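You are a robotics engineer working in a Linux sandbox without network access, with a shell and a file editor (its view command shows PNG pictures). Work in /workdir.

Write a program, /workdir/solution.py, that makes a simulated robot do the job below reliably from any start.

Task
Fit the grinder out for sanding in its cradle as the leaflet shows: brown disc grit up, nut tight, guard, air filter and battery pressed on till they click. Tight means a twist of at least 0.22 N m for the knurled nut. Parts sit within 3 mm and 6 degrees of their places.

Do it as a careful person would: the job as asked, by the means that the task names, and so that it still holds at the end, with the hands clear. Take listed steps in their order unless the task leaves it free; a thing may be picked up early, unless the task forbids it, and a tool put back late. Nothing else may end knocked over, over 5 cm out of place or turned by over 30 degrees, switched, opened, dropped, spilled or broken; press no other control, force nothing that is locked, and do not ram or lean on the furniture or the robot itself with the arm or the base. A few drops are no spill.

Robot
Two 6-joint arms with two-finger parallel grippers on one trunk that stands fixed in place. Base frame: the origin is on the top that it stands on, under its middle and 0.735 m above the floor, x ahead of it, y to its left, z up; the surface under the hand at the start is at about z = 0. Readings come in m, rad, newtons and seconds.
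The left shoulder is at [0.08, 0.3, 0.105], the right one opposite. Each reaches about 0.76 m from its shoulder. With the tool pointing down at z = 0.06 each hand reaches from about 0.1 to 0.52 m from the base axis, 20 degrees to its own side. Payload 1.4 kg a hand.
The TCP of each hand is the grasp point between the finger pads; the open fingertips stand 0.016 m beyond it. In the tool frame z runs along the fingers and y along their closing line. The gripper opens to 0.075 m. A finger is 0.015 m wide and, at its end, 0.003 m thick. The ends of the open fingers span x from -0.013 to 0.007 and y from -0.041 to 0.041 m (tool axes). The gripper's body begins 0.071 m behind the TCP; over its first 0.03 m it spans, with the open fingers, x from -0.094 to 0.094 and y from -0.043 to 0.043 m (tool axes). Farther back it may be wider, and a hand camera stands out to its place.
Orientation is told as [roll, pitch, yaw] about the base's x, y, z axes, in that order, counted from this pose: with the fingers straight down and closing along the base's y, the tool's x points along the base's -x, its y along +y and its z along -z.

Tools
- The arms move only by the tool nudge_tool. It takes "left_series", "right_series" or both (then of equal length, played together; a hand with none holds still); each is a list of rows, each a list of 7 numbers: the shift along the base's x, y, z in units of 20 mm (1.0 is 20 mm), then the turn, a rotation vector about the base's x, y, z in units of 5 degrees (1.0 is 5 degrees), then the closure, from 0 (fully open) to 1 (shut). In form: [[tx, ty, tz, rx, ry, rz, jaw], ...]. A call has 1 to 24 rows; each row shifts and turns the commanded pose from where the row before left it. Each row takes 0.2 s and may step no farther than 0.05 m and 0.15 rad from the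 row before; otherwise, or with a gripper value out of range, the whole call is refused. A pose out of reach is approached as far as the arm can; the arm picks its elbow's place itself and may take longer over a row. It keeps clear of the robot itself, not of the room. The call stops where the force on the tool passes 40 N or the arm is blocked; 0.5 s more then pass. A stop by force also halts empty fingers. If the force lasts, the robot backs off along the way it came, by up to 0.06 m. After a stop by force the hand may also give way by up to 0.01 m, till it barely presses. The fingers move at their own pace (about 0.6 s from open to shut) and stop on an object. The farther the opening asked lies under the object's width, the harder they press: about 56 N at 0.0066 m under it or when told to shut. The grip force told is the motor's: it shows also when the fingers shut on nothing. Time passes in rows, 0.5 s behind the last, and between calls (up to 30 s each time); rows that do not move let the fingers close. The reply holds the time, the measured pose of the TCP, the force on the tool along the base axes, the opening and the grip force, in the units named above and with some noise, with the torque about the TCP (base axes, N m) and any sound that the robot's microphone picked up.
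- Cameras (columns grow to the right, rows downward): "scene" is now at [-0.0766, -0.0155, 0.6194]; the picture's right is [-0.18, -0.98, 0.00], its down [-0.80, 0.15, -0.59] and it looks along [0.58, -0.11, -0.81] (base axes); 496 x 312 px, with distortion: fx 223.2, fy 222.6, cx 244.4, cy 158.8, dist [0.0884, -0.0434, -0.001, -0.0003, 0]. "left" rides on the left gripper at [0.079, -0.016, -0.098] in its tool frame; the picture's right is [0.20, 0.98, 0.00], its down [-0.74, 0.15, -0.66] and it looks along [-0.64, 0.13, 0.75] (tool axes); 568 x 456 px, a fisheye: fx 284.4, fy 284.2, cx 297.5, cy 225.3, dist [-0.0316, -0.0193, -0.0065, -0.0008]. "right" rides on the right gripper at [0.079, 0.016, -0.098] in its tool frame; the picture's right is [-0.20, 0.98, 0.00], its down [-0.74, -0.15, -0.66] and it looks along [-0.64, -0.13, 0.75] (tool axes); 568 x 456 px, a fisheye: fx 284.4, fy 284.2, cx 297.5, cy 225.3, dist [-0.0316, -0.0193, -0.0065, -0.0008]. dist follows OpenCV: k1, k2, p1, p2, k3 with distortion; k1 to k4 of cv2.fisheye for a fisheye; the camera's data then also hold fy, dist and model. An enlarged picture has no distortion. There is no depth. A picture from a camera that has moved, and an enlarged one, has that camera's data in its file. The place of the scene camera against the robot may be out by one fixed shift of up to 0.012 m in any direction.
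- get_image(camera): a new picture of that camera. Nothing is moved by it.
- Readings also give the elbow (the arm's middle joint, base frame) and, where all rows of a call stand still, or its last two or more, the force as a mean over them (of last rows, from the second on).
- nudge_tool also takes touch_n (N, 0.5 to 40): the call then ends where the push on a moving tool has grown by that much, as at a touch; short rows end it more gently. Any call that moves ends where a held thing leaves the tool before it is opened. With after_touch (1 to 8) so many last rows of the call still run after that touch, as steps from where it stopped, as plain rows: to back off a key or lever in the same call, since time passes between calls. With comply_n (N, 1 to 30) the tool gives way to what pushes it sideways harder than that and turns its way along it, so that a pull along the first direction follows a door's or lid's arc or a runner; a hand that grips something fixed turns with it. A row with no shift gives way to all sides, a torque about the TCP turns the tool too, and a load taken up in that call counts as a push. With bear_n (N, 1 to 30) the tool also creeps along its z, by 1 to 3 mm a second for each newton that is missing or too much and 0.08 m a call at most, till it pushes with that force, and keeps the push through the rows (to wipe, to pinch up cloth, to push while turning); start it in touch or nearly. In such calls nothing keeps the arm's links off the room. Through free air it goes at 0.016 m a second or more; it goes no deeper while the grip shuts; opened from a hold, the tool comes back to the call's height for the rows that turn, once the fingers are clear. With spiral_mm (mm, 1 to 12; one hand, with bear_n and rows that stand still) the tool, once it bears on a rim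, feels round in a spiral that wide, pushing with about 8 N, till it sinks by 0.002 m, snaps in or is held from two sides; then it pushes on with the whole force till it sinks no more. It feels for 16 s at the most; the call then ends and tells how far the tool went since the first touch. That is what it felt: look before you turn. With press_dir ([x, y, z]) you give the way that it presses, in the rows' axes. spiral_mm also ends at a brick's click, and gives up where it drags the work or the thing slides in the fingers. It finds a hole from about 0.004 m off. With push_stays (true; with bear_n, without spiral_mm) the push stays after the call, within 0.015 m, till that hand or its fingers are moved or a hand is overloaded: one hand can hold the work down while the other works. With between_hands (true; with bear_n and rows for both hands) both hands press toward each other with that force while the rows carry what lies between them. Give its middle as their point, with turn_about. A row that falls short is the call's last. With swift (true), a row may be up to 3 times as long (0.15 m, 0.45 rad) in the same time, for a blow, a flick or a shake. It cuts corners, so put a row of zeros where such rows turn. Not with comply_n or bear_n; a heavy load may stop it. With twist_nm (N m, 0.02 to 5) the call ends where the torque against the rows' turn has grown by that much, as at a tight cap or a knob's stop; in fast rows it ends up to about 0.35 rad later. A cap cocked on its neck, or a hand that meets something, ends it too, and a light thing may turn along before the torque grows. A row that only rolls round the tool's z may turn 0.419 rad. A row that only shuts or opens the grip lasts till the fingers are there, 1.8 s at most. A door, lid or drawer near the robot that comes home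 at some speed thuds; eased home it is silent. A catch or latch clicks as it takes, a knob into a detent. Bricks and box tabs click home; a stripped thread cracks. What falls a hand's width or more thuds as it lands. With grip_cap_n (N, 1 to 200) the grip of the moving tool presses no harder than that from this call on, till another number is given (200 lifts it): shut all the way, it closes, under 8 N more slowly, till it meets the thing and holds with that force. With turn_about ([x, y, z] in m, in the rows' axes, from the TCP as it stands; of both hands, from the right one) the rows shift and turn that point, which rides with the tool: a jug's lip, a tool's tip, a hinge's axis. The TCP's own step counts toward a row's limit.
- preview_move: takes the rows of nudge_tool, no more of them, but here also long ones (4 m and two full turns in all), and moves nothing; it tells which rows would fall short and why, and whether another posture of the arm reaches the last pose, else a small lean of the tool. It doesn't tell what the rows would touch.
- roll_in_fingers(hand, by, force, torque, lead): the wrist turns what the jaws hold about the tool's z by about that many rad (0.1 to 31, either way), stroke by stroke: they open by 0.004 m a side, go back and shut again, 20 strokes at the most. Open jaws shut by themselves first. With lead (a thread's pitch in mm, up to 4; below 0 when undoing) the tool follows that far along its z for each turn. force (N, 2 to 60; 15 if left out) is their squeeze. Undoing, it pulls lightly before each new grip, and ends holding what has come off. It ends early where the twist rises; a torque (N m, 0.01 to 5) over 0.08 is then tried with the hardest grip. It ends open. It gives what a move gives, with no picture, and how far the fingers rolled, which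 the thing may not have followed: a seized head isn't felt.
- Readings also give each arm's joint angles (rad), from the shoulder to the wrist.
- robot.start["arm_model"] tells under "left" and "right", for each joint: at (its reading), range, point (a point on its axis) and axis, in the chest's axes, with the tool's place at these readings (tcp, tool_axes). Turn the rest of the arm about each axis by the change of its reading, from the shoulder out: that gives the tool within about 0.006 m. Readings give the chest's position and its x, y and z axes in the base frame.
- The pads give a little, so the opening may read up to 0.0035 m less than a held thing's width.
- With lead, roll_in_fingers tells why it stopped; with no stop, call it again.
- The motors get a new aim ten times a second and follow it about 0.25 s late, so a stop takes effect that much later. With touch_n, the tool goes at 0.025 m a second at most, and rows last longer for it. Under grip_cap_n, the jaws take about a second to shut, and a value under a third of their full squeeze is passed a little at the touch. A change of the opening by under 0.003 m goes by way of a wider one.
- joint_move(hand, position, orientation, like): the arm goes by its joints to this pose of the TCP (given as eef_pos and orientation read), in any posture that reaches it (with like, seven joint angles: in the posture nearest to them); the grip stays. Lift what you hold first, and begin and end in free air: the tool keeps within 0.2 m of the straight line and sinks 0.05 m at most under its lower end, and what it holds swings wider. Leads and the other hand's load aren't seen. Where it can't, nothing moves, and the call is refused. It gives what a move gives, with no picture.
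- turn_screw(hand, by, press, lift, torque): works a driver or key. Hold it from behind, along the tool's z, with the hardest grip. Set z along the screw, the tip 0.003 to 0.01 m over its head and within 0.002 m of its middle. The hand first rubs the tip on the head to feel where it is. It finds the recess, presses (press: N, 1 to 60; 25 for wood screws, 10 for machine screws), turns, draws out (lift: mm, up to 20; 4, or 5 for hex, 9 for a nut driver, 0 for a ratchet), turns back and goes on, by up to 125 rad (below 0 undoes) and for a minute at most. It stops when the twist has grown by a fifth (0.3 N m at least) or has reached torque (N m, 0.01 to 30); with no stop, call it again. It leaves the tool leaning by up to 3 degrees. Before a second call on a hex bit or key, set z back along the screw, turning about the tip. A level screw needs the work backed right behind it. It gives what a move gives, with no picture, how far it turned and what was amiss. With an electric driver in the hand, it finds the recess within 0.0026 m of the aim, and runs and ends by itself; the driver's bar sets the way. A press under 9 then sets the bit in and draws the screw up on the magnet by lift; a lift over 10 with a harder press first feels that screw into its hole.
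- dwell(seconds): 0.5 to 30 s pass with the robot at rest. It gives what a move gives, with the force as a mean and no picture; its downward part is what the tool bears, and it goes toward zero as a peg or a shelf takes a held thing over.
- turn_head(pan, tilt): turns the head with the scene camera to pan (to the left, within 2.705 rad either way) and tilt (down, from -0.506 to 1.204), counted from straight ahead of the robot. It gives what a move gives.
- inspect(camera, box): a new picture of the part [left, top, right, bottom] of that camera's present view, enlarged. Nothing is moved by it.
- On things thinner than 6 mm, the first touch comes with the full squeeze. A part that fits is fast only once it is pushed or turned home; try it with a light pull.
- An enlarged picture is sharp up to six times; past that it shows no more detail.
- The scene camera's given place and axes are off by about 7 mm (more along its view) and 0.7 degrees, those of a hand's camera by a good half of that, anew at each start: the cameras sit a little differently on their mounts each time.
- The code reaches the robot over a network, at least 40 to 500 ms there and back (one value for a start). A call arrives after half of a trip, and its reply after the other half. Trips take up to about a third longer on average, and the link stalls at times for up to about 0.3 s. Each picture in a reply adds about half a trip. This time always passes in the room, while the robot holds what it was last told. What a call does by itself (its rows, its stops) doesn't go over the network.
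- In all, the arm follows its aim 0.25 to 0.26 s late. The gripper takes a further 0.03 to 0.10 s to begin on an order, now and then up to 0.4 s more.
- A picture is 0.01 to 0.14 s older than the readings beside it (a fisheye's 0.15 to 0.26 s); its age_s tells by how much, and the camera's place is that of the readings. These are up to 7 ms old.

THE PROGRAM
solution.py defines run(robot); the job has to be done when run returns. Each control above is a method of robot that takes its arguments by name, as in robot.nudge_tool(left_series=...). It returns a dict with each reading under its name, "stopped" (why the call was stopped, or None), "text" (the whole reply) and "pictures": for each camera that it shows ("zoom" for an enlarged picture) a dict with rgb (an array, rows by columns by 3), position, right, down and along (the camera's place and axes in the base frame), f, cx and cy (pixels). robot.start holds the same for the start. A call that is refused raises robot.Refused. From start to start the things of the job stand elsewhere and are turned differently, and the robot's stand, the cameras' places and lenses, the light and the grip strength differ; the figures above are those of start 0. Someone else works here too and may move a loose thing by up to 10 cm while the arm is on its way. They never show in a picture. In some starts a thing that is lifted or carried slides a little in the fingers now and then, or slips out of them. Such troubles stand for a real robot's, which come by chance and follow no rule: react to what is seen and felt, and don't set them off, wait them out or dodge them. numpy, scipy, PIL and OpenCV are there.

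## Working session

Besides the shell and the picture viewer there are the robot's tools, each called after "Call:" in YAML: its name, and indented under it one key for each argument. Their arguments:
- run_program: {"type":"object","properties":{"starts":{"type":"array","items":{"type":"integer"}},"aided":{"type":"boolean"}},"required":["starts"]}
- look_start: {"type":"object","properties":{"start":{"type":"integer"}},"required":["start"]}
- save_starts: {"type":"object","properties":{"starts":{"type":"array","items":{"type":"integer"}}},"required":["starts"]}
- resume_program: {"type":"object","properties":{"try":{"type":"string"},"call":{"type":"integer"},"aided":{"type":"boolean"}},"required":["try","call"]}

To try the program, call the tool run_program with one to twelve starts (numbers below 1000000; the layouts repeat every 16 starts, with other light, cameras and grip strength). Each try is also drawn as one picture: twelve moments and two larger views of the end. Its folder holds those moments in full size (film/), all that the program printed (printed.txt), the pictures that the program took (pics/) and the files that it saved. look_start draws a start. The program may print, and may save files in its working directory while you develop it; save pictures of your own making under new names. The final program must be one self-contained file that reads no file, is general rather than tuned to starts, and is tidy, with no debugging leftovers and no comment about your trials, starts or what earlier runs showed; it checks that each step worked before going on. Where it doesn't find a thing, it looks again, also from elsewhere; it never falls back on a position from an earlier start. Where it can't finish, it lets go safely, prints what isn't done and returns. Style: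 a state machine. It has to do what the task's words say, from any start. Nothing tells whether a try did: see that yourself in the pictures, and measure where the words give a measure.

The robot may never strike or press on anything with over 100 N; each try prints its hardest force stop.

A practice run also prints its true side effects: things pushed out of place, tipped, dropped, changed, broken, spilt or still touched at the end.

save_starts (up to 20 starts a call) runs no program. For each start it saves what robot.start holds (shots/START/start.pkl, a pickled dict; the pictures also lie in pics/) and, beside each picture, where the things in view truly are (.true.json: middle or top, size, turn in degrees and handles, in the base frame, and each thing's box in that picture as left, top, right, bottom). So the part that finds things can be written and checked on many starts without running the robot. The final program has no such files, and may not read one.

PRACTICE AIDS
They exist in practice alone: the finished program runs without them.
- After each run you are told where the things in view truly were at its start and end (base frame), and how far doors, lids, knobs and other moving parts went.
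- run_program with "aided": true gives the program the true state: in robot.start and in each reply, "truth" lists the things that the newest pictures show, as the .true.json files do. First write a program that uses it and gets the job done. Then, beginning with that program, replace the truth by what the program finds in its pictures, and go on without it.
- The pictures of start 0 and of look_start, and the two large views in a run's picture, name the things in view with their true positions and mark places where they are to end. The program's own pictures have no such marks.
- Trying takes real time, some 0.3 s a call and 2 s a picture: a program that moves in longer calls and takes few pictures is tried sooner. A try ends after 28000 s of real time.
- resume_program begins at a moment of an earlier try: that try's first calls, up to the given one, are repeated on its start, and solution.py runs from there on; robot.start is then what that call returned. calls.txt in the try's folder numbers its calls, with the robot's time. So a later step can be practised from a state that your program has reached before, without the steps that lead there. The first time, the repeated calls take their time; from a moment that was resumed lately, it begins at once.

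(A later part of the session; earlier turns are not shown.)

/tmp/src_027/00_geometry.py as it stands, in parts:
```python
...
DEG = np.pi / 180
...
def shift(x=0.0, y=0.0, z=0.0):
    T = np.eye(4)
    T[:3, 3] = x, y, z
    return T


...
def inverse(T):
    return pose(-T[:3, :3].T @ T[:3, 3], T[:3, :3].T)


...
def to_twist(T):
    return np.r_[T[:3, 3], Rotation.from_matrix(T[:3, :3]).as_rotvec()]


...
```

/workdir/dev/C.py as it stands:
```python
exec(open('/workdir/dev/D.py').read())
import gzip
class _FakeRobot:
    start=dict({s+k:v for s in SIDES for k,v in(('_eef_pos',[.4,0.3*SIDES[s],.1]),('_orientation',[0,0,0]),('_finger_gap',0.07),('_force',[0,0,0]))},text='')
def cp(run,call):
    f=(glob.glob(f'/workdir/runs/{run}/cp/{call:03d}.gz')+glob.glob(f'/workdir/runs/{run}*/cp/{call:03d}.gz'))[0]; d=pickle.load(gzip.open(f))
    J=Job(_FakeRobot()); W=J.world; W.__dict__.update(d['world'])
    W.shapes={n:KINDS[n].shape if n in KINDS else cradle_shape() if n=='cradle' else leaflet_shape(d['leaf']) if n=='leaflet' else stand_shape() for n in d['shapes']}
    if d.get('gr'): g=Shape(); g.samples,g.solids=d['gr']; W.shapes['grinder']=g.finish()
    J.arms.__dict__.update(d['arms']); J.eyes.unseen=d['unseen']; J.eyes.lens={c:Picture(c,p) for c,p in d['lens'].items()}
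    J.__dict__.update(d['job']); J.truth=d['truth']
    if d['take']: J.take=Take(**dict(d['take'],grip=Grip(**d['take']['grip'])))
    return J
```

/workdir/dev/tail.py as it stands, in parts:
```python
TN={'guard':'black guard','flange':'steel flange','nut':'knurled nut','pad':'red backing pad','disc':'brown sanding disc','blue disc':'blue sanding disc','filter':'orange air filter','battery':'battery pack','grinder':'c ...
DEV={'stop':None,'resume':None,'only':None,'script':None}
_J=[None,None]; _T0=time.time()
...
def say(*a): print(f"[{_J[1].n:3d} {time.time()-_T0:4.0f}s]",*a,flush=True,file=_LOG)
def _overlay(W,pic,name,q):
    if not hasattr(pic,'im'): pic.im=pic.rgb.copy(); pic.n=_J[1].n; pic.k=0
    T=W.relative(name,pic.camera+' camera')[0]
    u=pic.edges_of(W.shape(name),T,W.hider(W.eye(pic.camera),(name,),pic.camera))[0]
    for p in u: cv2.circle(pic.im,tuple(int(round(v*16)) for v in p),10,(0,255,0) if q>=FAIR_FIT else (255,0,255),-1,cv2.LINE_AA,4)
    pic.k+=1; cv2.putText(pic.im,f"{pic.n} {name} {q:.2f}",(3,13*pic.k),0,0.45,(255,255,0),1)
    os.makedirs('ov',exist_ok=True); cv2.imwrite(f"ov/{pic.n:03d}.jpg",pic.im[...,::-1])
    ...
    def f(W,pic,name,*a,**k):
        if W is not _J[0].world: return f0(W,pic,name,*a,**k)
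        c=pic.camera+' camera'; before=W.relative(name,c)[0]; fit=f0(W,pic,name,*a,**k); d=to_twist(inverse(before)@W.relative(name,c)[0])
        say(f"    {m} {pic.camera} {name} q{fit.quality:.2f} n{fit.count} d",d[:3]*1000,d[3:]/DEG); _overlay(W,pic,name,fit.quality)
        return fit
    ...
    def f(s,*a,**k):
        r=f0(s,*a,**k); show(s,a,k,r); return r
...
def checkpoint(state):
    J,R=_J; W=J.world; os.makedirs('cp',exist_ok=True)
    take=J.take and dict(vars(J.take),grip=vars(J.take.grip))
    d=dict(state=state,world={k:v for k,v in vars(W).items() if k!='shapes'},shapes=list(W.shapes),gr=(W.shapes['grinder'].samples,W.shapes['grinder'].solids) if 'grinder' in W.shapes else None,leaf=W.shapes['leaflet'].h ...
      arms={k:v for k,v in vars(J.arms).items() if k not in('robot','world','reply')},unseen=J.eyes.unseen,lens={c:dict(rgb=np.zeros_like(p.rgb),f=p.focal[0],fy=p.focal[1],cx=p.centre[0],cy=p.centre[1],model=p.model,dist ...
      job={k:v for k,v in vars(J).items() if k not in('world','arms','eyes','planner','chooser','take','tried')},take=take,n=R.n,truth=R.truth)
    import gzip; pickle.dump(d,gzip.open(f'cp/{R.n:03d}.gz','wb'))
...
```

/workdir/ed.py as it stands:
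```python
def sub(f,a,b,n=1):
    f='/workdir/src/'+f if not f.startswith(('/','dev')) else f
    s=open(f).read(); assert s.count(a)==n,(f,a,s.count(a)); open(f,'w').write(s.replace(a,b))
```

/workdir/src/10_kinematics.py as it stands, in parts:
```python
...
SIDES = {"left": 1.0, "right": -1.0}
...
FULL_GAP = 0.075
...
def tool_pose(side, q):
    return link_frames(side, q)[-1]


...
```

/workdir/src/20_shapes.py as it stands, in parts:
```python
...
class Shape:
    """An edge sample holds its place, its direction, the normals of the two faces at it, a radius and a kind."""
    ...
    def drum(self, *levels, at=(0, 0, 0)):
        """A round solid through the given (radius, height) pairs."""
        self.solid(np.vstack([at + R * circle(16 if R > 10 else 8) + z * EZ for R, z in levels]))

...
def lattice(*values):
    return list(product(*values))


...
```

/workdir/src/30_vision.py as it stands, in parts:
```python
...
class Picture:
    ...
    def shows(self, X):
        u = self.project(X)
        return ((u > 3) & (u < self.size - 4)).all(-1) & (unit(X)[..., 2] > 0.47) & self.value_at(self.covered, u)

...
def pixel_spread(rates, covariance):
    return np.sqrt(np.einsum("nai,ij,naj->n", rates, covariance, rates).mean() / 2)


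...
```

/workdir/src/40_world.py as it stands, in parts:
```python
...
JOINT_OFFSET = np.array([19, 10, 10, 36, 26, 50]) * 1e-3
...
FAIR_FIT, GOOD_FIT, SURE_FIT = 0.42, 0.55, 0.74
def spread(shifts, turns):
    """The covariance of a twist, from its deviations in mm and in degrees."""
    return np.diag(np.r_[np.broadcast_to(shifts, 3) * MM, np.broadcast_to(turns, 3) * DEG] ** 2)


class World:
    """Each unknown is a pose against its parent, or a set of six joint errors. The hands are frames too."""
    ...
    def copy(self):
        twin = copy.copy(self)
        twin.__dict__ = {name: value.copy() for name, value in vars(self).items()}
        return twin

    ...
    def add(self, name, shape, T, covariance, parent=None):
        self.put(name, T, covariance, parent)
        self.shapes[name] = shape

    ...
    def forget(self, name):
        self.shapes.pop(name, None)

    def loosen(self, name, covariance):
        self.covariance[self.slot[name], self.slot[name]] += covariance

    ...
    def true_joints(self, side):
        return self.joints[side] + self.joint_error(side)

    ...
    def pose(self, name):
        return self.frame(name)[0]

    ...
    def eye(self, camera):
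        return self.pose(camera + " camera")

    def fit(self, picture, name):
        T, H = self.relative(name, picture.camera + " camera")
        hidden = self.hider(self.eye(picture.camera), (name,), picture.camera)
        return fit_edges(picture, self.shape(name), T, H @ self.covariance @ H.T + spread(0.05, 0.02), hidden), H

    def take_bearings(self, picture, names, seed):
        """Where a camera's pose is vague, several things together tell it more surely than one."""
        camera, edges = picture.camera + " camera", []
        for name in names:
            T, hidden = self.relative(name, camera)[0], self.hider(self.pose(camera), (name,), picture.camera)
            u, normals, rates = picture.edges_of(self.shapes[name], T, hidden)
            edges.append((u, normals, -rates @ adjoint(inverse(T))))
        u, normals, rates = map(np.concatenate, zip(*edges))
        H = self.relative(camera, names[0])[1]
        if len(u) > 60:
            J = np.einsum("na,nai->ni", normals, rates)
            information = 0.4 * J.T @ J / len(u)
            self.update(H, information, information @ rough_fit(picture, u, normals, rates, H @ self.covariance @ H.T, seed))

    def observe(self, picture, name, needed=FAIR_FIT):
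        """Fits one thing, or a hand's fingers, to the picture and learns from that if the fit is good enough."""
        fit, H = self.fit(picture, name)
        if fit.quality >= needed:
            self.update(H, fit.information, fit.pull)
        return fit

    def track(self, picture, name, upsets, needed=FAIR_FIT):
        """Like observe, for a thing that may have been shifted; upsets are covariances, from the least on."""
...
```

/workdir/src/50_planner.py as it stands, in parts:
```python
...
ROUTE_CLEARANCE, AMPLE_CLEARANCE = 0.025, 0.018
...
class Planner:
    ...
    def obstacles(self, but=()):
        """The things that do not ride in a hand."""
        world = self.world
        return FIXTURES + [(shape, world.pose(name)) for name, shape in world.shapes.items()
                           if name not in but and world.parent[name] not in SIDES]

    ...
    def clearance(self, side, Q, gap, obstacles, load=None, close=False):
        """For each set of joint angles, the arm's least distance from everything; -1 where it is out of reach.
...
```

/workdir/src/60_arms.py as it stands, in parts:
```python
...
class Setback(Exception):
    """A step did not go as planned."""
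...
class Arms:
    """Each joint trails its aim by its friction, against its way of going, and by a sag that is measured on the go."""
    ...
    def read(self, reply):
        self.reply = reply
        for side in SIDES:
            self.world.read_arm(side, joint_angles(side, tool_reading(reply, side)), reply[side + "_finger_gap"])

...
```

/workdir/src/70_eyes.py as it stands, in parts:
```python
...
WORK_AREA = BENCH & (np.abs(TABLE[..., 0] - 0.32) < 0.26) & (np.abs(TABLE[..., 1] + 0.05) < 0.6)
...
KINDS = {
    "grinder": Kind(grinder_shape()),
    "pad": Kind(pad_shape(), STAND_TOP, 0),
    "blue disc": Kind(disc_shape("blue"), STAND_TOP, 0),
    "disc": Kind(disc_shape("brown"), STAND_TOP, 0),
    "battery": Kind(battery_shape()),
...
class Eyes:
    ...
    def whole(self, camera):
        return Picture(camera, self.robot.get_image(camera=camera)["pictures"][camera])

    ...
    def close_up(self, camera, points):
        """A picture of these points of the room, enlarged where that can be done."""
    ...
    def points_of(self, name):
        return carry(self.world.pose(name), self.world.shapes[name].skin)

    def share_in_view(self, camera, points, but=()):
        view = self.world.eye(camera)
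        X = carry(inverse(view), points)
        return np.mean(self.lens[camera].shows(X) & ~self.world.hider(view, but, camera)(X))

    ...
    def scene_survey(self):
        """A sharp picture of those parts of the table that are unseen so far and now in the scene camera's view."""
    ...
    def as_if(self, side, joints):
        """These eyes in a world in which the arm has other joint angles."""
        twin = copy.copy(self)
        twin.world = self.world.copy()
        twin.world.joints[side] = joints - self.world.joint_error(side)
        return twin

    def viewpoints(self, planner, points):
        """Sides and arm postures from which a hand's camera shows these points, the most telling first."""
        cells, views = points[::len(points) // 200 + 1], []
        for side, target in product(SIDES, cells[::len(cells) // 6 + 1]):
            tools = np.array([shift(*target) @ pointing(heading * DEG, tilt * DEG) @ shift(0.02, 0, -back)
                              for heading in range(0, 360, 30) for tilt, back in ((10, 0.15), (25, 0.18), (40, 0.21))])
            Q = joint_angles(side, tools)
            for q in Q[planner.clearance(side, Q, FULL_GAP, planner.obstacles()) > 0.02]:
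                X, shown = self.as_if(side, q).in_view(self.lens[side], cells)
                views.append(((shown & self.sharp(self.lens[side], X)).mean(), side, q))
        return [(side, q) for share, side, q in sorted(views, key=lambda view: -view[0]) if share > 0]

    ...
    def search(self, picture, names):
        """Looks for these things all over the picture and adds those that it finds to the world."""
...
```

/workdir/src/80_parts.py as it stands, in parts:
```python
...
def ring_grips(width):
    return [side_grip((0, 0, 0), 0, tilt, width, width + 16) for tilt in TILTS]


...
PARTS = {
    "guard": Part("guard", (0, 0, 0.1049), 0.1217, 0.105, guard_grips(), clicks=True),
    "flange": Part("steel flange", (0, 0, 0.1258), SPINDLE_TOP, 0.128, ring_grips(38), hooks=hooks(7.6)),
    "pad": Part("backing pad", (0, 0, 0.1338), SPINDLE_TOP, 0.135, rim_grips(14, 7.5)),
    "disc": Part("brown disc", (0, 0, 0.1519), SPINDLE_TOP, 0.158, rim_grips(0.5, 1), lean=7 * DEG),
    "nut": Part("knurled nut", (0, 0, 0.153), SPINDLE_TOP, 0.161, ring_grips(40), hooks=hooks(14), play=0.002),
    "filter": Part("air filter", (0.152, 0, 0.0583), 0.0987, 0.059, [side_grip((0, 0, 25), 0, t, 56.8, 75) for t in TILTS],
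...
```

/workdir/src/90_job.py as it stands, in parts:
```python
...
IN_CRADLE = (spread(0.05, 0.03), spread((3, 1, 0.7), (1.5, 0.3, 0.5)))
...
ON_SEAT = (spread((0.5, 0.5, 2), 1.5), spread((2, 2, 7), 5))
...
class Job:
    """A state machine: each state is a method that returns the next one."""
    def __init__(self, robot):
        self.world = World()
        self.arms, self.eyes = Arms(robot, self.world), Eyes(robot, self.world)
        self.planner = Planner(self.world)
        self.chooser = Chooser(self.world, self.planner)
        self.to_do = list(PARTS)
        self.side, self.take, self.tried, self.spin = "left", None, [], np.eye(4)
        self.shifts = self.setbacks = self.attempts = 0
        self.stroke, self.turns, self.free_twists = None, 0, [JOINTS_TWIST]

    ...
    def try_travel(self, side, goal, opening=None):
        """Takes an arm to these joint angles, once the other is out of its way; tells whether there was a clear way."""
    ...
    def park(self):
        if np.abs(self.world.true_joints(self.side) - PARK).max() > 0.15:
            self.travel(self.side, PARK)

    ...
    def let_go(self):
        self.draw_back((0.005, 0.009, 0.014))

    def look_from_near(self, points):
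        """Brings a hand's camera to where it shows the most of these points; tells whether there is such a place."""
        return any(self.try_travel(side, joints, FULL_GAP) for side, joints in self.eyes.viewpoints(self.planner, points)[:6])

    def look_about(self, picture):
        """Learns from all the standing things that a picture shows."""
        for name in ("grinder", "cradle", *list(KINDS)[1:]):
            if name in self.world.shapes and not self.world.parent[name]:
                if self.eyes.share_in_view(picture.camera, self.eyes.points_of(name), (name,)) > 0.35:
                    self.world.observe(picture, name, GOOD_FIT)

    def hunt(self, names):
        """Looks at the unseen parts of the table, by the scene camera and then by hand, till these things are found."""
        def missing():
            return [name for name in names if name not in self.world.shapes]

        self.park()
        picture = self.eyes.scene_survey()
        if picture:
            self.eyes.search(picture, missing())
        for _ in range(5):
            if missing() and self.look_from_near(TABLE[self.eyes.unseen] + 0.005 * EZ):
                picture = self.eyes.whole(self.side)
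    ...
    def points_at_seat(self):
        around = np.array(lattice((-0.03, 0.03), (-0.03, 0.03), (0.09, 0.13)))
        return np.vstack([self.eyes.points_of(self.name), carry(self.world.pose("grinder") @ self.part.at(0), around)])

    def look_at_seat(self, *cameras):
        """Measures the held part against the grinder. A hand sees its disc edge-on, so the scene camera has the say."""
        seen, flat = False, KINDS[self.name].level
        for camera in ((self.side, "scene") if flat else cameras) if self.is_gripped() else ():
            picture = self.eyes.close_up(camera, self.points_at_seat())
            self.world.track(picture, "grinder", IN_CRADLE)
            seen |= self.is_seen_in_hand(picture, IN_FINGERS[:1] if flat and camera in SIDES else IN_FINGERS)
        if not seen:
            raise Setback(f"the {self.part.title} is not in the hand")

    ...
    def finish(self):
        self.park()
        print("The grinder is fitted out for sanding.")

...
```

```bash
cd /workdir && cat > /tmp/e.py <<'E'
from ed import sub
sub('40_world.py','''        if len(u) > 60:
''','''        if len(u) > 60 and pixel_spread(rates, H @ self.covariance @ H.T) > 4:
''')
sub('40_world.py','''    def observe(self, picture''','''    def observe_all(self, picture, names):
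        """Learns from several standing things, if on the whole they fit the picture; tells whether they do."""
        for seed in range(3):
            twin = self.copy()
            twin.take_bearings(picture, names, seed)
            fits = [twin.observe(picture, name, GOOD_FIT) for name in names]
            if sum(fit.count for fit in fits if fit.quality >= GOOD_FIT) > 0.5 * sum(fit.count for fit in fits):
                self.__dict__ = vars(twin)
                return True
        return False

    def observe(self, picture''')
sub('70_eyes.py','''    def viewpoints(self, planner, points):''','''    def viewpoints(self, planner, points, sides):''')
sub('70_eyes.py','product(SIDES, cells[::len','product(sides, cells[::len')
sub('90_job.py','''    def look_from_near(self, points):
        """Brings a hand's camera to where it shows the most of these points; tells whether there is such a place."""
        return any(self.try_travel(side, joints, FULL_GAP) for side, joints in self.eyes.viewpoints(self.planner, points)[:6])

    def look_about(self, picture):
        """Learns from all the standing things that a picture shows."""
        for name in ("grinder", "cradle", *list(KINDS)[1:]):
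            if name in self.world.shapes and not self.world.parent[name]:
                if self.eyes.share_in_view(picture.camera, self.eyes.points_of(name), (name,)) > 0.35:
                    self.world.observe(picture, name, GOOD_FIT)

    def hunt(self, names):
        """Looks at the unseen parts of the table, by the scene camera and then by hand, till these things are found."""
        def missing():
            return [name for name in names if name not in self.world.shapes]

        self.park()
        picture = self.eyes.scene_survey()
        if picture:
            self.eyes.search(picture, missing())
        for _ in range(5):
''','''    def look_from_near(self, points, sides=SIDES, skip=0):
        """Brings a hand's camera to where it shows the most of these points; tells whether there is such a place."""
        views = self.eyes.viewpoints(self.planner, points, sides)[skip:skip + 6]
        return any(self.try_travel(side, joints, FULL_GAP) for side, joints in views)

    def look_about(self, picture):
        """Learns from all the standing things that a picture shows; tells whether they fit it."""
        names = [name for name in ("grinder", "cradle", *list(KINDS)[1:])
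                 if name in self.world.shapes and not self.world.parent[name]
                 and self.eyes.share_in_view(picture.camera, self.eyes.points_of(name), (name,)) > 0.25]
        return bool(names) and self.world.observe_all(picture, names)

    def calibrate(self, side):
        """A hand's look at the grinder tells the errors of that arm's joints."""
        points = self.eyes.points_of("grinder")
        return any(self.look_from_near(points[points[:, 2] > 0.09], [side], skip) and self.look_about(self.eyes.whole(side))
                   for skip in (0, 4, 8))

    def hunt(self, names):
        """Looks at the unseen parts of the table, by the scene camera and then by hand, till these things are found."""
        def missing():
            return [name for name in names if name not in self.world.shapes]

        self.park()
        picture = self.eyes.scene_survey()
        if picture:
            self.eyes.search(picture, missing())
        if "grinder" in self.world.shapes:
            self.unsure = [side for side in self.unsure if not self.calibrate(side)]
        for _ in range(5):
''')
sub('90_job.py','''        self.to_do = list(PARTS)
''','''        self.to_do, self.unsure = list(PARTS), ["right", "left"]
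''')
E
PYTHONPATH=. python3 /tmp/e.py
cat > /tmp/v.py <<'E'
exec(open('/workdir/dev/C.py').read())
for run in ['034_start0','034_start14','035_start42','034_start11']:
    cps=sorted(int(f[:3]) for f in os.listdir(f'/workdir/runs/{run}/cp')); J=cp(run,cps[1])
    pts=J.eyes.points_of('grinder'); pts=pts[pts[:,2]>0.09]
    for side in SIDES:
        t=time.time(); V=J.eyes.viewpoints(J.planner,pts,[side])
        print(run,side,len(V),round(time.time()-t,1),[(tool_pose(s,q)[:3,3].round(2),round(J.eyes.as_if(s,q).share_in_view(s,J.eyes.points_of('grinder'),('grinder',)),2)) for s,q in V[0:9:4]])
E
python3 /tmp/v.py
```

```text
034_start0 left 15 0.2 [(array([0.3 , 0.  , 0.25]), np.float64(0.91)), (array([0.23, 0.02, 0.25]), np.float64(0.87)), (array([0.23, 0.09, 0.25]), np.float64(0.88))]
034_start0 right 15 0.2 [(array([ 0.3 , -0.17,  0.25]), np.float64(0.92)), (array([ 0.28, -0.15,  0.27]), np.float64(0.84)), (array([ 0.22, -0.09,  0.27]), np.float64(0.87))]
034_start14 left 8 0.1 [(array([ 0.3 , -0.1 ,  0.25]), np.float64(0.91)), (array([0.28, 0.01, 0.27]), np.float64(0.91))]
034_start14 right 10 0.1 [(array([ 0.24, -0.31,  0.25]), np.float64(0.92)), (array([ 0.23, -0.23,  0.25]), np.float64(0.9)), (array([ 0.22, -0.23,  0.25]), np.float64(0.88))]
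035_start42 left 14 0.2 [(array([0.3 , 0.11, 0.25]), np.float64(0.9)), (array([0.3 , 0.05, 0.26]), np.float64(0.87)), (array([0.25, 0.14, 0.25]), np.float64(0.89))]
035_start42 right 15 0.2 [(array([0.29, 0.01, 0.25]), np.float64(0.9)), (array([0.28, 0.05, 0.27]), np.float64(0.85)), (array([0.23, 0.13, 0.25]), np.float64(0.87))]
034_start11 left 15 0.2 [(array([0.34, 0.11, 0.25]), np.float64(0.93)), (array([0.27, 0.06, 0.25]), np.float64(0.88)), (array([0.23, 0.18, 0.25]), np.float64(0.87))]
034_start11 right 14 0.2 [(array([ 0.27, -0.12,  0.26]), np.float64(0.92)), (array([ 0.25, -0.04,  0.25]), np.float64(0.91)), (array([0.3 , 0.02, 0.27]), np.float64(0.79))]
```

```bash
cd /workdir && cat > /tmp/e.py <<'E'
from ed import sub
sub('90_job.py','for skip in (0, 4, 8))','for skip in (0, 3, 6))')
sub('90_job.py','''            picture = self.eyes.close_up(camera, self.points_at_seat())
            self.world.track(picture, "grinder", IN_CRADLE)
            seen |=''','''            picture = self.look_at_grinder(camera)
            seen |=''')
sub('90_job.py','''    def look_at_seat(self, *cameras):''','''    def look_at_grinder(self, camera):
        """Returns a picture of the seat. If the grinder does not fit a hand's picture, that arm's errors are sought anew."""
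        picture = self.eyes.close_up(camera, self.points_at_seat())
        fit = self.world.track(picture, "grinder", IN_CRADLE)
        if camera in SIDES and fit.count > 100 and fit.quality < FAIR_FIT:
            self.world.loosen(camera + " offset", np.diag(JOINT_OFFSET ** 2) / 4)
            if not self.look_about(self.eyes.whole(camera)):
                raise Setback("the grinder is not where it seemed")
        return picture

    def look_at_seat(self, *cameras):''')
sub('90_job.py','''        picture = self.eyes.close_up(camera, self.points_at_seat())
        world.track(picture, "grinder", IN_CRADLE)
        if world.track(picture, name, ON_SEAT).quality < FAIR_FIT:''','''        if world.track(self.look_at_grinder(camera), name, ON_SEAT).quality < FAIR_FIT:''')
sub('80_parts.py','SPINDLE_TOP, 0.161, ring_grips(40)','SPINDLE_TOP, 0.1605, ring_grips(40)')
E
PYTHONPATH=. python3 /tmp/e.py
cat >> dev/tail.py <<'E'
_oa=World.observe_all
def _observe_all(W,pic,names):
    c=pic.camera+' camera'; before=W.eye(pic.camera); r=_oa(W,pic,names); d=to_twist(inverse(before)@W.eye(pic.camera))
    if W is _J[0].world:
        qs=[W.copy().fit(pic,n)[0] for n in names]; say(f"    about {pic.camera} {r}",' '.join(f"{n}:{q.quality:.2f}/{q.count}" for n,q in zip(names,qs)),'d',d[:3]*1000,d[3:]/DEG)
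        for n,q in zip(names,qs): _overlay(W,pic,n,q.quality)
    return r
World.observe_all=_observe_all
# forced drops: DEV['drop']={part: rows after the grasp}
_play1=Arms.play
def _play(s,side,aims,openings=None,**o):
    J=_J[0]; D=DEV.get('drop') or {}
    if J.to_do and J.name in D and J.holder==side and len(aims)>1 and 'fell' not in o:
        k=D[J.name]
        if k>=len(aims): D[J.name]-=len(aims)
        else:
            del D[J.name]; aims=list(aims)[:k+2]; wide=min(J.world.gap[side]+0.03,FULL_GAP)
            _play1(s,side,aims,[0.0]*(len(aims)-2)+[wide]*2); _play1(s,side,[s.aim[side]]*3,FULL_GAP); _play1(s,side,[s.aim[side]],0.0)
            say('DROPPED',J.name,J.world.pose(side)[:3,3]*1000); return 'the held thing left the tool'
    return _play1(s,side,aims,openings,**o)
Arms.play=_play
def random_drops(J,parts,low=7,high=26):
    r=np.random.default_rng(int(J.arms.robot.start['pictures']['scene']['rgb'].sum())); DEV['drop']={p:int(r.integers(low,high)) for p in parts}; say('drops',DEV['drop'])
E
cat > /tmp/drop.py <<'E'
def _script(J,state):
    random_drops(J,list(PARTS)); return state
DEV['script']=_script
def _after(J):
    R=_J[1]; name=J.name; J.world.forget(name)
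    try:
        if J.planner.clearance(J.side,J.world.true_joints(J.side)[None],J.world.gap[J.side],J.planner.obstacles())<ROUTE_CLEARANCE: J.let_go()
        J.park(); J.eyes.unseen=WORK_AREA.copy(); R.truth.pop(TN[name],None); checkpoint('find'); say('SURVEY',name); J.eyes.scene_survey()
        t=R.truth.get(TN[name]); say('LIES',name,t)
        if t:
            c=np.array(t['centre']); s=Shape(); s.drum((min(max(t['size'][:2])*550,60),0),(min(max(t['size'][:2])*550,60),t['foot_top_z'][1]*1000+1)); J.world.add(name+' lump',s.finish(),shift(*c[:2]),spread(0.1,0.1))
            if J.look_from_near(c+np.array(lattice((-.03,.03),(-.03,.03),[t['foot_top_z'][1]-c[2]+0.003]))):
                checkpoint('find'); say('NEAR',name,J.side); J.eyes.whole(J.side)
    except Setback as e: say('SB',e)
    J.to_do.pop(0); J.tried=[]; J.shifts=J.setbacks=0; return J.find if J.to_do else J.finish
_rec=Job.recover
def _recover(J,e):
    if J.name not in DEV['drop']:
        def after(): return _after(J)
        return after
    return _rec(J,e)
Job.recover=_recover
DEV['skip']=1; DEV['setbacks']=4; DEV['turns']=0.3
E
./go.py -f /tmp/drop.py
```

```text
(no output)
```

Call:
run_program:
  starts: [33,44,45,46,47,48,49,50,51,52,53,54]
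  aided: true

```text
start 33: the program ran to its end; ended at 423 s after 193 calls; force stops 0; side effects: ag disc coarse tipped; ag disc coarse was pushed out of place; picture: runs/036_start33/film.png
truly, at the start (base frame, m): steel flange middle [0.276, 0.173, 0.004], turned 78.0 degrees; red backing pad middle [0.28, 0.24, 0.069], turned -90.0 degrees; brown sanding disc middle [0.42, 0.24, 0.061], turned -90.0 degrees; black guard middle [0.193, -0.317, 0.027], turned -173.0 degrees; knurled nut middle [0.316, -0.274, 0.007], turned 83.0 degrees; orange air filter middle [0.197, -0.071, 0.022], turned 14.0 degrees; battery pack middle [0.512, -0.333, 0.05], turned 126.0 degrees; blue sanding disc middle [0.36, 0.37, 0.061], turned -90.0 degrees; cordless grinder middle [0.411, -0.006, 0.096], turned -90.0 degrees; torch middle [0.67, 0.44, 0.022], turned -102.0 degrees; leaflet middle [0.631, 0.068, 0.133], turned -94.0 degrees; lid middle [0.67, -0.47, 0.153], turned -80.0 degrees; penetrating oil can middle [0.67, -0.47, 0.081], turned -80.0 degrees
truly, at the end (base frame, m): steel flange middle [0.264, 0.147, 0.004], turned 78.0 degrees; red backing pad middle [0.339, 0.308, 0.013], turned 20.0 degrees; brown sanding disc middle [0.458, 0.184, 0.005], turned -80.0 degrees; black guard middle [0.244, -0.266, 0.027], turned -156.0 degrees; knurled nut middle [0.234, -0.134, 0.019], turned 52.0 degrees; orange air filter middle [0.074, -0.148, 0.022], turned -41.0 degrees; battery pack middle [0.49, -0.33, 0.05], turned 131.0 degrees; blue sanding disc middle [0.319, 0.294, 0.021], turned 27.0 degrees; lid middle [0.67, -0.47, 0.153], turned -80.0 degrees; penetrating oil can middle [0.67, -0.47, 0.081], turned -80.0 degrees
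The grinder is fitted out for sanding.

start 44: the program ran to its end; ended at 526 s after 231 calls; force stops 0; side effects: ag battery was dropped, not set down; ag nut was dropped, not set down; picture: runs/036_start44/film.png
truly, at the start (base frame, m): steel flange middle [0.097, 0.07, 0.004], turned -26.0 degrees; red backing pad middle [0.28, 0.24, 0.069], turned -90.0 degrees; brown sanding disc middle [0.42, 0.24, 0.061], turned -90.0 degrees; black guard middle [0.28, -0.272, 0.027], turned 137.0 degrees; knurled nut middle [0.272, -0.019, 0.007], turned 124.0 degrees; orange air filter middle [0.417, -0.274, 0.022], turned -17.0 degrees; battery pack middle [0.503, -0.194, 0.05], turned -141.0 degrees; blue sanding disc middle [0.36, 0.37, 0.061], turned -90.0 degrees; cordless grinder middle [0.411, -0.006, 0.096], turned -90.0 degrees; torch middle [0.67, 0.44, 0.022], turned -102.0 degrees; lid middle [0.67, -0.47, 0.153], turned -80.0 degrees; penetrating oil can middle [0.67, -0.47, 0.081], turned -80.0 degrees; leaflet middle [0.658, -0.048, 0.133], turned -89.0 degrees
truly, at the end (base frame, m): steel flange middle [0.093, 0.073, 0.004], turned -27.0 degrees; red backing pad middle [0.372, 0.258, 0.03], turned 93.0 degrees; brown sanding disc middle [0.426, 0.249, 0.079], turned -112.0 degrees; black guard middle [0.26, -0.282, 0.031], turned 145.0 degrees; knurled nut middle [0.253, -0.022, 0.007], turned 154.0 degrees; orange air filter middle [0.451, -0.276, 0.022], turned -5.0 degrees; battery pack middle [0.39, -0.238, 0.026], turned -95.0 degrees; blue sanding disc middle [0.36, 0.37, 0.061], turned -90.0 degrees; lid middle [0.67, -0.47, 0.153], turned -80.0 degrees
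Setback: the brown disc is no longer where it was.
Setback: the disc was not found.
Setback: the battery is no longer where it was.
The grinder is fitted out for sanding.

start 45: the program ran to its end; ended at 396 s after 183 calls; force stops 0; side effects: ag guard is still touched; picture: runs/036_start45/film.png
truly, at the start (base frame, m): steel flange middle [0.173, 0.08, 0.004], turned -133.0 degrees; red backing pad middle [0.28, 0.24, 0.069], turned -90.0 degrees; brown sanding disc middle [0.42, 0.24, 0.061], turned -90.0 degrees; black guard middle [0.134, -0.172, 0.027], turned -97.0 degrees; knurled nut middle [0.356, -0.3, 0.007], turned 121.0 degrees; orange air filter middle [0.457, -0.182, 0.022], turned 104.0 degrees; battery pack middle [0.234, -0.042, 0.05], turned 46.0 degrees; blue sanding disc middle [0.36, 0.37, 0.061], turned -90.0 degrees; cordless grinder middle [0.411, -0.006, 0.096], turned -90.0 degrees; torch middle [0.67, 0.44, 0.022], turned -102.0 degrees; lid middle [0.67, -0.47, 0.153], turned -80.0 degrees; penetrating oil can middle [0.67, -0.47, 0.081], turned -80.0 degrees; leaflet middle [0.646, 0.069, 0.133], turned -85.0 degrees
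truly, at the end (base frame, m): steel flange middle [0.175, 0.08, 0.004], turned -128.0 degrees; red backing pad middle [0.284, 0.273, 0.048], turned -58.0 degrees; brown sanding disc middle [0.463, 0.162, 0.009], turned 148.0 degrees; black guard middle [0.131, -0.172, 0.029], turned -93.0 degrees; knurled nut middle [0.396, -0.228, 0.007], turned 132.0 degrees; orange air filter middle [0.479, 0.019, 0.022], turned -9.0 degrees; battery pack middle [0.186, -0.106, 0.029], turned -41.0 degrees; blue sanding disc middle [0.36, 0.37, 0.061], turned -90.0 degrees; lid middle [0.67, -0.47, 0.153], turned -80.0 degrees
The grinder is fitted out for sanding.

start 46: the program ran to its end; ended at 504 s after 185 calls; force stops 0; side effects: none; picture: runs/036_start46/film.png
truly, at the start (base frame, m): steel flange middle [0.327, 0.106, 0.004], turned 154.0 degrees; red backing pad middle [0.28, 0.04, 0.069], turned -90.0 degrees; brown sanding disc middle [0.42, 0.04, 0.061], turned -90.0 degrees; black guard middle [0.12, -0.499, 0.027], turned -108.0 degrees; knurled nut middle [0.308, -0.49, 0.007], turned -45.0 degrees; orange air filter middle [0.172, -0.166, 0.022], turned -70.0 degrees; battery pack middle [0.491, -0.495, 0.05], turned 96.0 degrees; blue sanding disc middle [0.36, 0.17, 0.061], turned -90.0 degrees; torch middle [0.67, 0.24, 0.022], turned -102.0 degrees
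truly, at the end (base frame, m): steel flange middle [0.269, 0.141, 0.004], turned 157.0 degrees; red backing pad middle [0.447, -0.075, 0.012], turned 39.0 degrees; brown sanding disc middle [0.461, 0.075, 0.031], turned -42.0 degrees; black guard middle [0.113, -0.498, 0.027], turned -110.0 degrees; knurled nut middle [0.308, -0.49, 0.007], turned -45.0 degrees; orange air filter middle [0.172, -0.166, 0.022], turned -70.0 degrees; battery pack middle [0.491, -0.495, 0.05], turned 96.0 degrees; cordless grinder middle [0.411, -0.206, 0.096], turned -90.0 degrees; blue sanding disc middle [0.36, 0.17, 0.061], turned -90.0 degrees
Setback: the steel flange is no longer where it was.
Setback: the steel flange has less room than it seemed.
Setback: the brown disc is no longer where it was.
Setback: the disc was not found.
Setback: the disc was not found.
Setback: the disc was not found.

start 47: the program ran to its end; ended at 405 s after 176 calls; force stops 0; side effects: none; picture: runs/036_start47/film.png
truly, at the start (base frame, m): steel flange middle [0.202, -0.085, 0.004], turned -5.0 degrees; red backing pad middle [0.28, 0.04, 0.069], turned -90.0 degrees; brown sanding disc middle [0.42, 0.04, 0.061], turned -90.0 degrees; black guard middle [0.154, -0.553, 0.027], turned -124.0 degrees; knurled nut middle [0.315, -0.44, 0.007], turned 158.0 degrees; orange air filter middle [0.173, -0.379, 0.022], turned 148.0 degrees; battery pack middle [0.434, -0.576, 0.05], turned -59.0 degrees; blue sanding disc middle [0.36, 0.17, 0.061], turned -90.0 degrees; torch middle [0.67, 0.24, 0.022], turned -102.0 degrees
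truly, at the end (base frame, m): steel flange middle [0.206, -0.077, 0.004], turned -10.0 degrees; red backing pad middle [0.274, -0.035, 0.018], turned 154.0 degrees; brown sanding disc middle [0.375, -0.008, 0.012], turned -103.0 degrees; black guard middle [0.244, -0.645, 0.027], turned 80.0 degrees; knurled nut middle [0.313, -0.437, 0.007], turned 158.0 degrees; orange air filter middle [0.132, -0.296, 0.022], turned -95.0 degrees; battery pack middle [0.425, -0.571, 0.05], turned -59.0 degrees; cordless grinder middle [0.411, -0.213, 0.096], turned -90.0 degrees; blue sanding disc middle [0.36, 0.17, 0.061], turned -90.0 degrees; lid middle [0.67, -0.67, 0.153], turned -80.0 degrees; leaflet middle [0.638, -0.282, 0.133], turned -96.0 degrees
The grinder is fitted out for sanding.

start 48: the program ran to its end; ended at 458 s after 165 calls; force stops 0; side effects: ag flange was dropped, not set down; ag guard was dropped, not set down; picture: runs/036_start48/film.png
truly, at the start (base frame, m): steel flange middle [0.204, 0.011, 0.004], turned 80.0 degrees; red backing pad middle [0.28, 0.14, 0.069], turned -90.0 degrees; brown sanding disc middle [0.42, 0.14, 0.061], turned -90.0 degrees; black guard middle [0.282, -0.467, 0.027], turned 73.0 degrees; knurled nut middle [0.416, 0.071, 0.007], turned -121.0 degrees; orange air filter middle [0.123, -0.175, 0.022], turned 45.0 degrees; battery pack middle [0.272, -0.17, 0.05], turned -176.0 degrees; blue sanding disc middle [0.36, 0.27, 0.061], turned -90.0 degrees; cordless grinder middle [0.411, -0.106, 0.096], turned -90.0 degrees; torch middle [0.67, 0.34, 0.022], turned -102.0 degrees; leaflet middle [0.66, -0.058, 0.133], turned -89.0 degrees; lid middle [0.67, -0.57, 0.153], turned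 -80.0 degrees; penetrating oil can middle [0.67, -0.57, 0.081], turned -80.0 degrees
truly, at the end (base frame, m): steel flange middle [0.257, -0.03, 0.004], turned 41.0 degrees; red backing pad middle [0.146, 0.174, 0.009], turned -115.0 degrees; brown sanding disc middle [0.458, 0.086, 0.01], turned -116.0 degrees; black guard middle [0.346, -0.436, 0.027], turned 93.0 degrees; knurled nut middle [0.416, 0.071, 0.007], turned -121.0 degrees; orange air filter middle [0.123, -0.175, 0.022], turned 45.0 degrees; battery pack middle [0.272, -0.17, 0.05], turned -176.0 degrees; cordless grinder middle [0.411, -0.106, 0.096], turned -90.0 degrees; leaflet middle [0.66, -0.058, 0.133], turned -89.0 degrees; blue sanding disc middle [0.36, 0.27, 0.061], turned -90.0 degrees
Setback: the knurled nut cannot be gripped where it lies.
Setback: the nut was not found.
Setback: the nut was not found.
Setback: the nut was not found.

start 49: the program ran to its end; ended at 414 s after 190 calls; force stops 0; side effects: ag flange was dropped, not set down; ag pad was dropped, not set down; ag nut was dropped, not set down; picture: runs/036_start49/film.png
truly, at the start (base frame, m): steel flange middle [0.276, 0.173, 0.004], turned 78.0 degrees; red backing pad middle [0.28, 0.24, 0.069], turned -90.0 degrees; brown sanding disc middle [0.42, 0.24, 0.061], turned -90.0 degrees; black guard middle [0.193, -0.317, 0.027], turned -173.0 degrees; knurled nut middle [0.316, -0.274, 0.007], turned 83.0 degrees; orange air filter middle [0.197, -0.071, 0.022], turned 14.0 degrees; battery pack middle [0.512, -0.333, 0.05], turned 126.0 degrees; blue sanding disc middle [0.36, 0.37, 0.061], turned -90.0 degrees; cordless grinder middle [0.411, -0.006, 0.096], turned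 -90.0 degrees; torch middle [0.67, 0.44, 0.022], turned -102.0 degrees; leaflet middle [0.631, 0.068, 0.133], turned -94.0 degrees; lid middle [0.67, -0.47, 0.153], turned -80.0 degrees; penetrating oil can middle [0.67, -0.47, 0.081], turned -80.0 degrees
truly, at the end (base frame, m): red backing pad middle [0.267, 0.196, 0.042], turned 152.0 degrees; brown sanding disc middle [0.435, 0.188, 0.031], turned -99.0 degrees; black guard middle [0.194, -0.3, 0.027], turned -164.0 degrees; knurled nut middle [0.357, -0.226, 0.02], turned 33.0 degrees; orange air filter middle [0.263, -0.013, 0.022], turned -149.0 degrees; battery pack middle [0.449, -0.363, 0.031], turned -140.0 degrees; blue sanding disc middle [0.36, 0.37, 0.061], turned -90.0 degrees; lid middle [0.67, -0.47, 0.153], turned -80.0 degrees; penetrating oil can middle [0.67, -0.47, 0.081], turned -80.0 degrees
The grinder is fitted out for sanding.

start 50: the program ran to its end; ended at 337 s after 140 calls; force stops 0; side effects: ag pad was dropped, not set down; ag guard was dropped, not set down; picture: runs/036_start50/film.png
truly, at the start (base frame, m): steel flange middle [0.266, -0.083, 0.004], turned -161.0 degrees; red backing pad middle [0.28, 0.24, 0.069], turned -90.0 degrees; brown sanding disc middle [0.42, 0.24, 0.061], turned -90.0 degrees; black guard middle [0.259, -0.251, 0.027], turned -76.0 degrees; knurled nut middle [0.465, 0.019, 0.007], turned 35.0 degrees; orange air filter middle [0.257, 0.081, 0.022], turned 110.0 degrees; battery pack middle [0.512, -0.233, 0.05], turned 68.0 degrees; blue sanding disc middle [0.36, 0.37, 0.061], turned -90.0 degrees; cordless grinder middle [0.411, -0.006, 0.096], turned -90.0 degrees; torch middle [0.67, 0.44, 0.022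], turned -102.0 degrees; lid middle [0.67, -0.47, 0.153], turned -80.0 degrees; penetrating oil can middle [0.67, -0.47, 0.081], turned -80.0 degrees; leaflet middle [0.636, 0.059, 0.133], turned -85.0 degrees
truly, at the end (base frame, m): steel flange middle [0.265, -0.081, 0.004], turned -158.0 degrees; red backing pad middle [0.377, 0.191, 0.021], turned 118.0 degrees; brown sanding disc middle [0.19, 0.117, 0.023], turned 78.0 degrees; black guard middle [0.285, -0.266, 0.027], turned -97.0 degrees; knurled nut middle [0.465, 0.019, 0.007], turned 35.0 degrees; orange air filter middle [0.258, 0.081, 0.022], turned 110.0 degrees; battery pack middle [0.512, -0.233, 0.05], turned 68.0 degrees; blue sanding disc middle [0.36, 0.37, 0.061], turned -90.0 degrees; cordless grinder middle [0.411, -0.006, 0.096], turned -90.0 degrees; leaflet middle [0.636, 0.059, 0.133], turned -85.0 degrees; lid middle [0.67, -0.47, 0.153], turned -80.0 degrees; torch middle [0.67, 0.44, 0.022], turned -102.0 degrees; penetrating oil can middle [0.67, -0.47, 0.081], turned -80.0 degrees
Setback: the brown disc is no longer where it was.
Setback: the disc was not found.
Setback: the disc was not found.
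Setback: the disc was not found.

start 51: the program ran to its end; ended at 623 s after 225 calls; force stops 0; side effects: ag nut was dropped, not set down; ag pad was dropped, not set down; ag flange was dropped, not set down; picture: runs/036_start51/film.png
truly, at the start (base frame, m): steel flange middle [0.451, 0.125, 0.004], turned -169.0 degrees; red backing pad middle [0.28, 0.24, 0.069], turned -90.0 degrees; brown sanding disc middle [0.42, 0.24, 0.061], turned -90.0 degrees; black guard middle [0.168, -0.156, 0.027], turned 80.0 degrees; knurled nut middle [0.463, 0.047, 0.007], turned 98.0 degrees; orange air filter middle [0.128, 0.039, 0.022], turned 142.0 degrees; battery pack middle [0.427, -0.332, 0.05], turned -32.0 degrees; blue sanding disc middle [0.36, 0.37, 0.061], turned -90.0 degrees; cordless grinder middle [0.411, -0.006, 0.096], turned -90.0 degrees; torch middle [0.67, 0.44, 0.022], turned -102.0 degrees; lid middle [0.67, -0.47, 0.153], turned -80.0 degrees; leaflet middle [0.666, 0.095, 0.133], turned -91.0 degrees; penetrating oil can middle [0.67, -0.47, 0.081], turned -80.0 degrees
truly, at the end (base frame, m): steel flange middle [0.182, 0.046, 0.004], turned -59.0 degrees; red backing pad middle [0.241, 0.15, 0.009], turned -93.0 degrees; brown sanding disc middle [0.419, 0.189, 0.032], turned -139.0 degrees; black guard middle [0.172, -0.154, 0.027], turned 79.0 degrees; knurled nut middle [0.479, 0.02, 0.007], turned 92.0 degrees; orange air filter middle [0.182, -0.054, 0.022], turned -112.0 degrees; battery pack middle [0.286, -0.265, 0.031], turned -52.0 degrees; blue sanding disc middle [0.36, 0.37, 0.061], turned -90.0 degrees; lid middle [0.67, -0.47, 0.153], turned -80.0 degrees; penetrating oil can middle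 [0.67, -0.47, 0.081], turned -80.0 degrees
Setback: the air filter is no longer where it was.
The grinder is fitted out for sanding.

start 52: the program ran to its end; ended at 404 s after 185 calls; force stops 0; side effects: ag battery was dropped, not set down; ag pad was dropped, not set down; picture: runs/036_start52/film.png
truly, at the start (base frame, m): steel flange middle [0.266, 0.071, 0.004], turned -172.0 degrees; red backing pad middle [0.28, 0.24, 0.069], turned -90.0 degrees; brown sanding disc middle [0.42, 0.24, 0.061], turned -90.0 degrees; black guard middle [0.118, -0.108, 0.027], turned 0.0 degrees; knurled nut middle [0.312, -0.285, 0.007], turned 119.0 degrees; orange air filter middle [0.536, -0.317, 0.022], turned -178.0 degrees; battery pack middle [0.418, -0.188, 0.05], turned -3.0 degrees; blue sanding disc middle [0.36, 0.37, 0.061], turned -90.0 degrees; cordless grinder middle [0.411, -0.006, 0.096], turned -90.0 degrees; torch middle [0.67, 0.44, 0.022], turned -102.0 degrees; lid middle [0.67, -0.47, 0.153], turned -80.0 degrees; penetrating oil can middle [0.67, -0.47, 0.081], turned -80.0 degrees; leaflet middle [0.625, 0.035, 0.133], turned -95.0 degrees
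truly, at the end (base frame, m): steel flange middle [0.265, 0.073, 0.004], turned -172.0 degrees; red backing pad middle [0.21, 0.127, 0.009], turned -119.0 degrees; brown sanding disc middle [0.45, 0.152, 0.01], turned -120.0 degrees; black guard middle [0.118, -0.114, 0.027], turned -3.0 degrees; knurled nut middle [0.336, -0.291, 0.007], turned 113.0 degrees; orange air filter middle [0.542, -0.316, 0.022], turned -178.0 degrees; battery pack middle [0.273, -0.198, 0.031], turned -93.0 degrees; blue sanding disc middle [0.36, 0.37, 0.061], turned -90.0 degrees; lid middle [0.67, -0.47, 0.153], turned -80.0 degrees; penetrating oil can middle [0.67, -0.47, 0.081], turned -80.0 degrees
The grinder is fitted out for sanding.

start 53: the program ran to its end; ended at 442 s after 193 calls; force stops 0; side effects: ag pad was dropped, not set down; ag flange was dropped, not set down; picture: runs/036_start53/film.png
truly, at the start (base frame, m): steel flange middle [0.274, 0.01, 0.004], turned -48.0 degrees; red backing pad middle [0.28, 0.24, 0.069], turned -90.0 degrees; brown sanding disc middle [0.42, 0.24, 0.061], turned -90.0 degrees; black guard middle [0.418, -0.328, 0.027], turned 77.0 degrees; knurled nut middle [0.196, -0.077, 0.007], turned 147.0 degrees; orange air filter middle [0.22, 0.15, 0.022], turned 92.0 degrees; battery pack middle [0.409, -0.198, 0.05], turned 64.0 degrees; blue sanding disc middle [0.36, 0.37, 0.061], turned -90.0 degrees; cordless grinder middle [0.411, -0.006, 0.096], turned -90.0 degrees; torch middle [0.67, 0.44, 0.022], turned -102.0 degrees; lid middle [0.67, -0.47, 0.153], turned -80.0 degrees; penetrating oil can middle [0.67, -0.47, 0.081], turned -80.0 degrees; leaflet middle [0.631, -0.026, 0.133], turned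 -91.0 degrees
truly, at the end (base frame, m): steel flange middle [0.228, 0.056, 0.004], turned -73.0 degrees; red backing pad middle [0.376, 0.157, 0.05], turned -179.0 degrees; brown sanding disc middle [0.41, 0.201, 0.035], turned -109.0 degrees; black guard middle [0.412, -0.333, 0.027], turned 90.0 degrees; knurled nut middle [0.287, 0.027, 0.016], turned 68.0 degrees; orange air filter middle [0.306, 0.467, 0.022], turned -14.0 degrees; battery pack middle [0.231, -0.267, 0.026], turned -160.0 degrees; blue sanding disc middle [0.362, 0.37, 0.061], turned -97.0 degrees; lid middle [0.67, -0.47, 0.153], turned -80.0 degrees
Setback: the air filter is no longer where it was.
The grinder is fitted out for sanding.

start 54: the program ran to its end; ended at 455 s after 195 calls; force stops 0; side effects: none; picture: runs/036_start54/film.png
truly, at the start (base frame, m): steel flange middle [0.082, 0.124, 0.004], turned -48.0 degrees; red backing pad middle [0.28, 0.24, 0.069], turned -90.0 degrees; brown sanding disc middle [0.42, 0.24, 0.061], turned -90.0 degrees; black guard middle [0.346, -0.379, 0.027], turned -16.0 degrees; knurled nut middle [0.271, -0.128, 0.007], turned -115.0 degrees; orange air filter middle [0.212, 0.032, 0.022], turned -35.0 degrees; battery pack middle [0.472, -0.26, 0.05], turned -13.0 degrees; blue sanding disc middle [0.36, 0.37, 0.061], turned -90.0 degrees; cordless grinder middle [0.411, -0.006, 0.096], turned -90.0 degrees; torch middle [0.67, 0.44, 0.022], turned -102.0 degrees; lid middle [0.67, -0.47, 0.153], turned -80.0 degrees; penetrating oil can middle [0.67, -0.47, 0.081], turned -80.0 degrees; leaflet middle [0.639, 0.017, 0.133], turned -83.0 degrees
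truly, at the end (base frame, m): steel flange middle [0.083, 0.122, 0.004], turned -49.0 degrees; red backing pad middle [0.407, 0.089, 0.133], turned -87.0 degrees; brown sanding disc middle [0.477, 0.224, 0.024], turned -90.0 degrees; black guard middle [0.344, -0.369, 0.031], turned -3.0 degrees; knurled nut middle [0.269, -0.13, 0.007], turned -114.0 degrees; orange air filter middle [0.081, -0.034, 0.022], turned -66.0 degrees; battery pack middle [0.376, -0.247, 0.026], turned 169.0 degrees; blue sanding disc middle [0.36, 0.37, 0.061], turned -90.0 degrees; lid middle [0.67, -0.47, 0.153], turned -80.0 degrees; penetrating oil can middle [0.67, -0.47, 0.081], turned -80.0 degrees
Setback: no clear way was found.
The grinder is fitted out for sanding.
```

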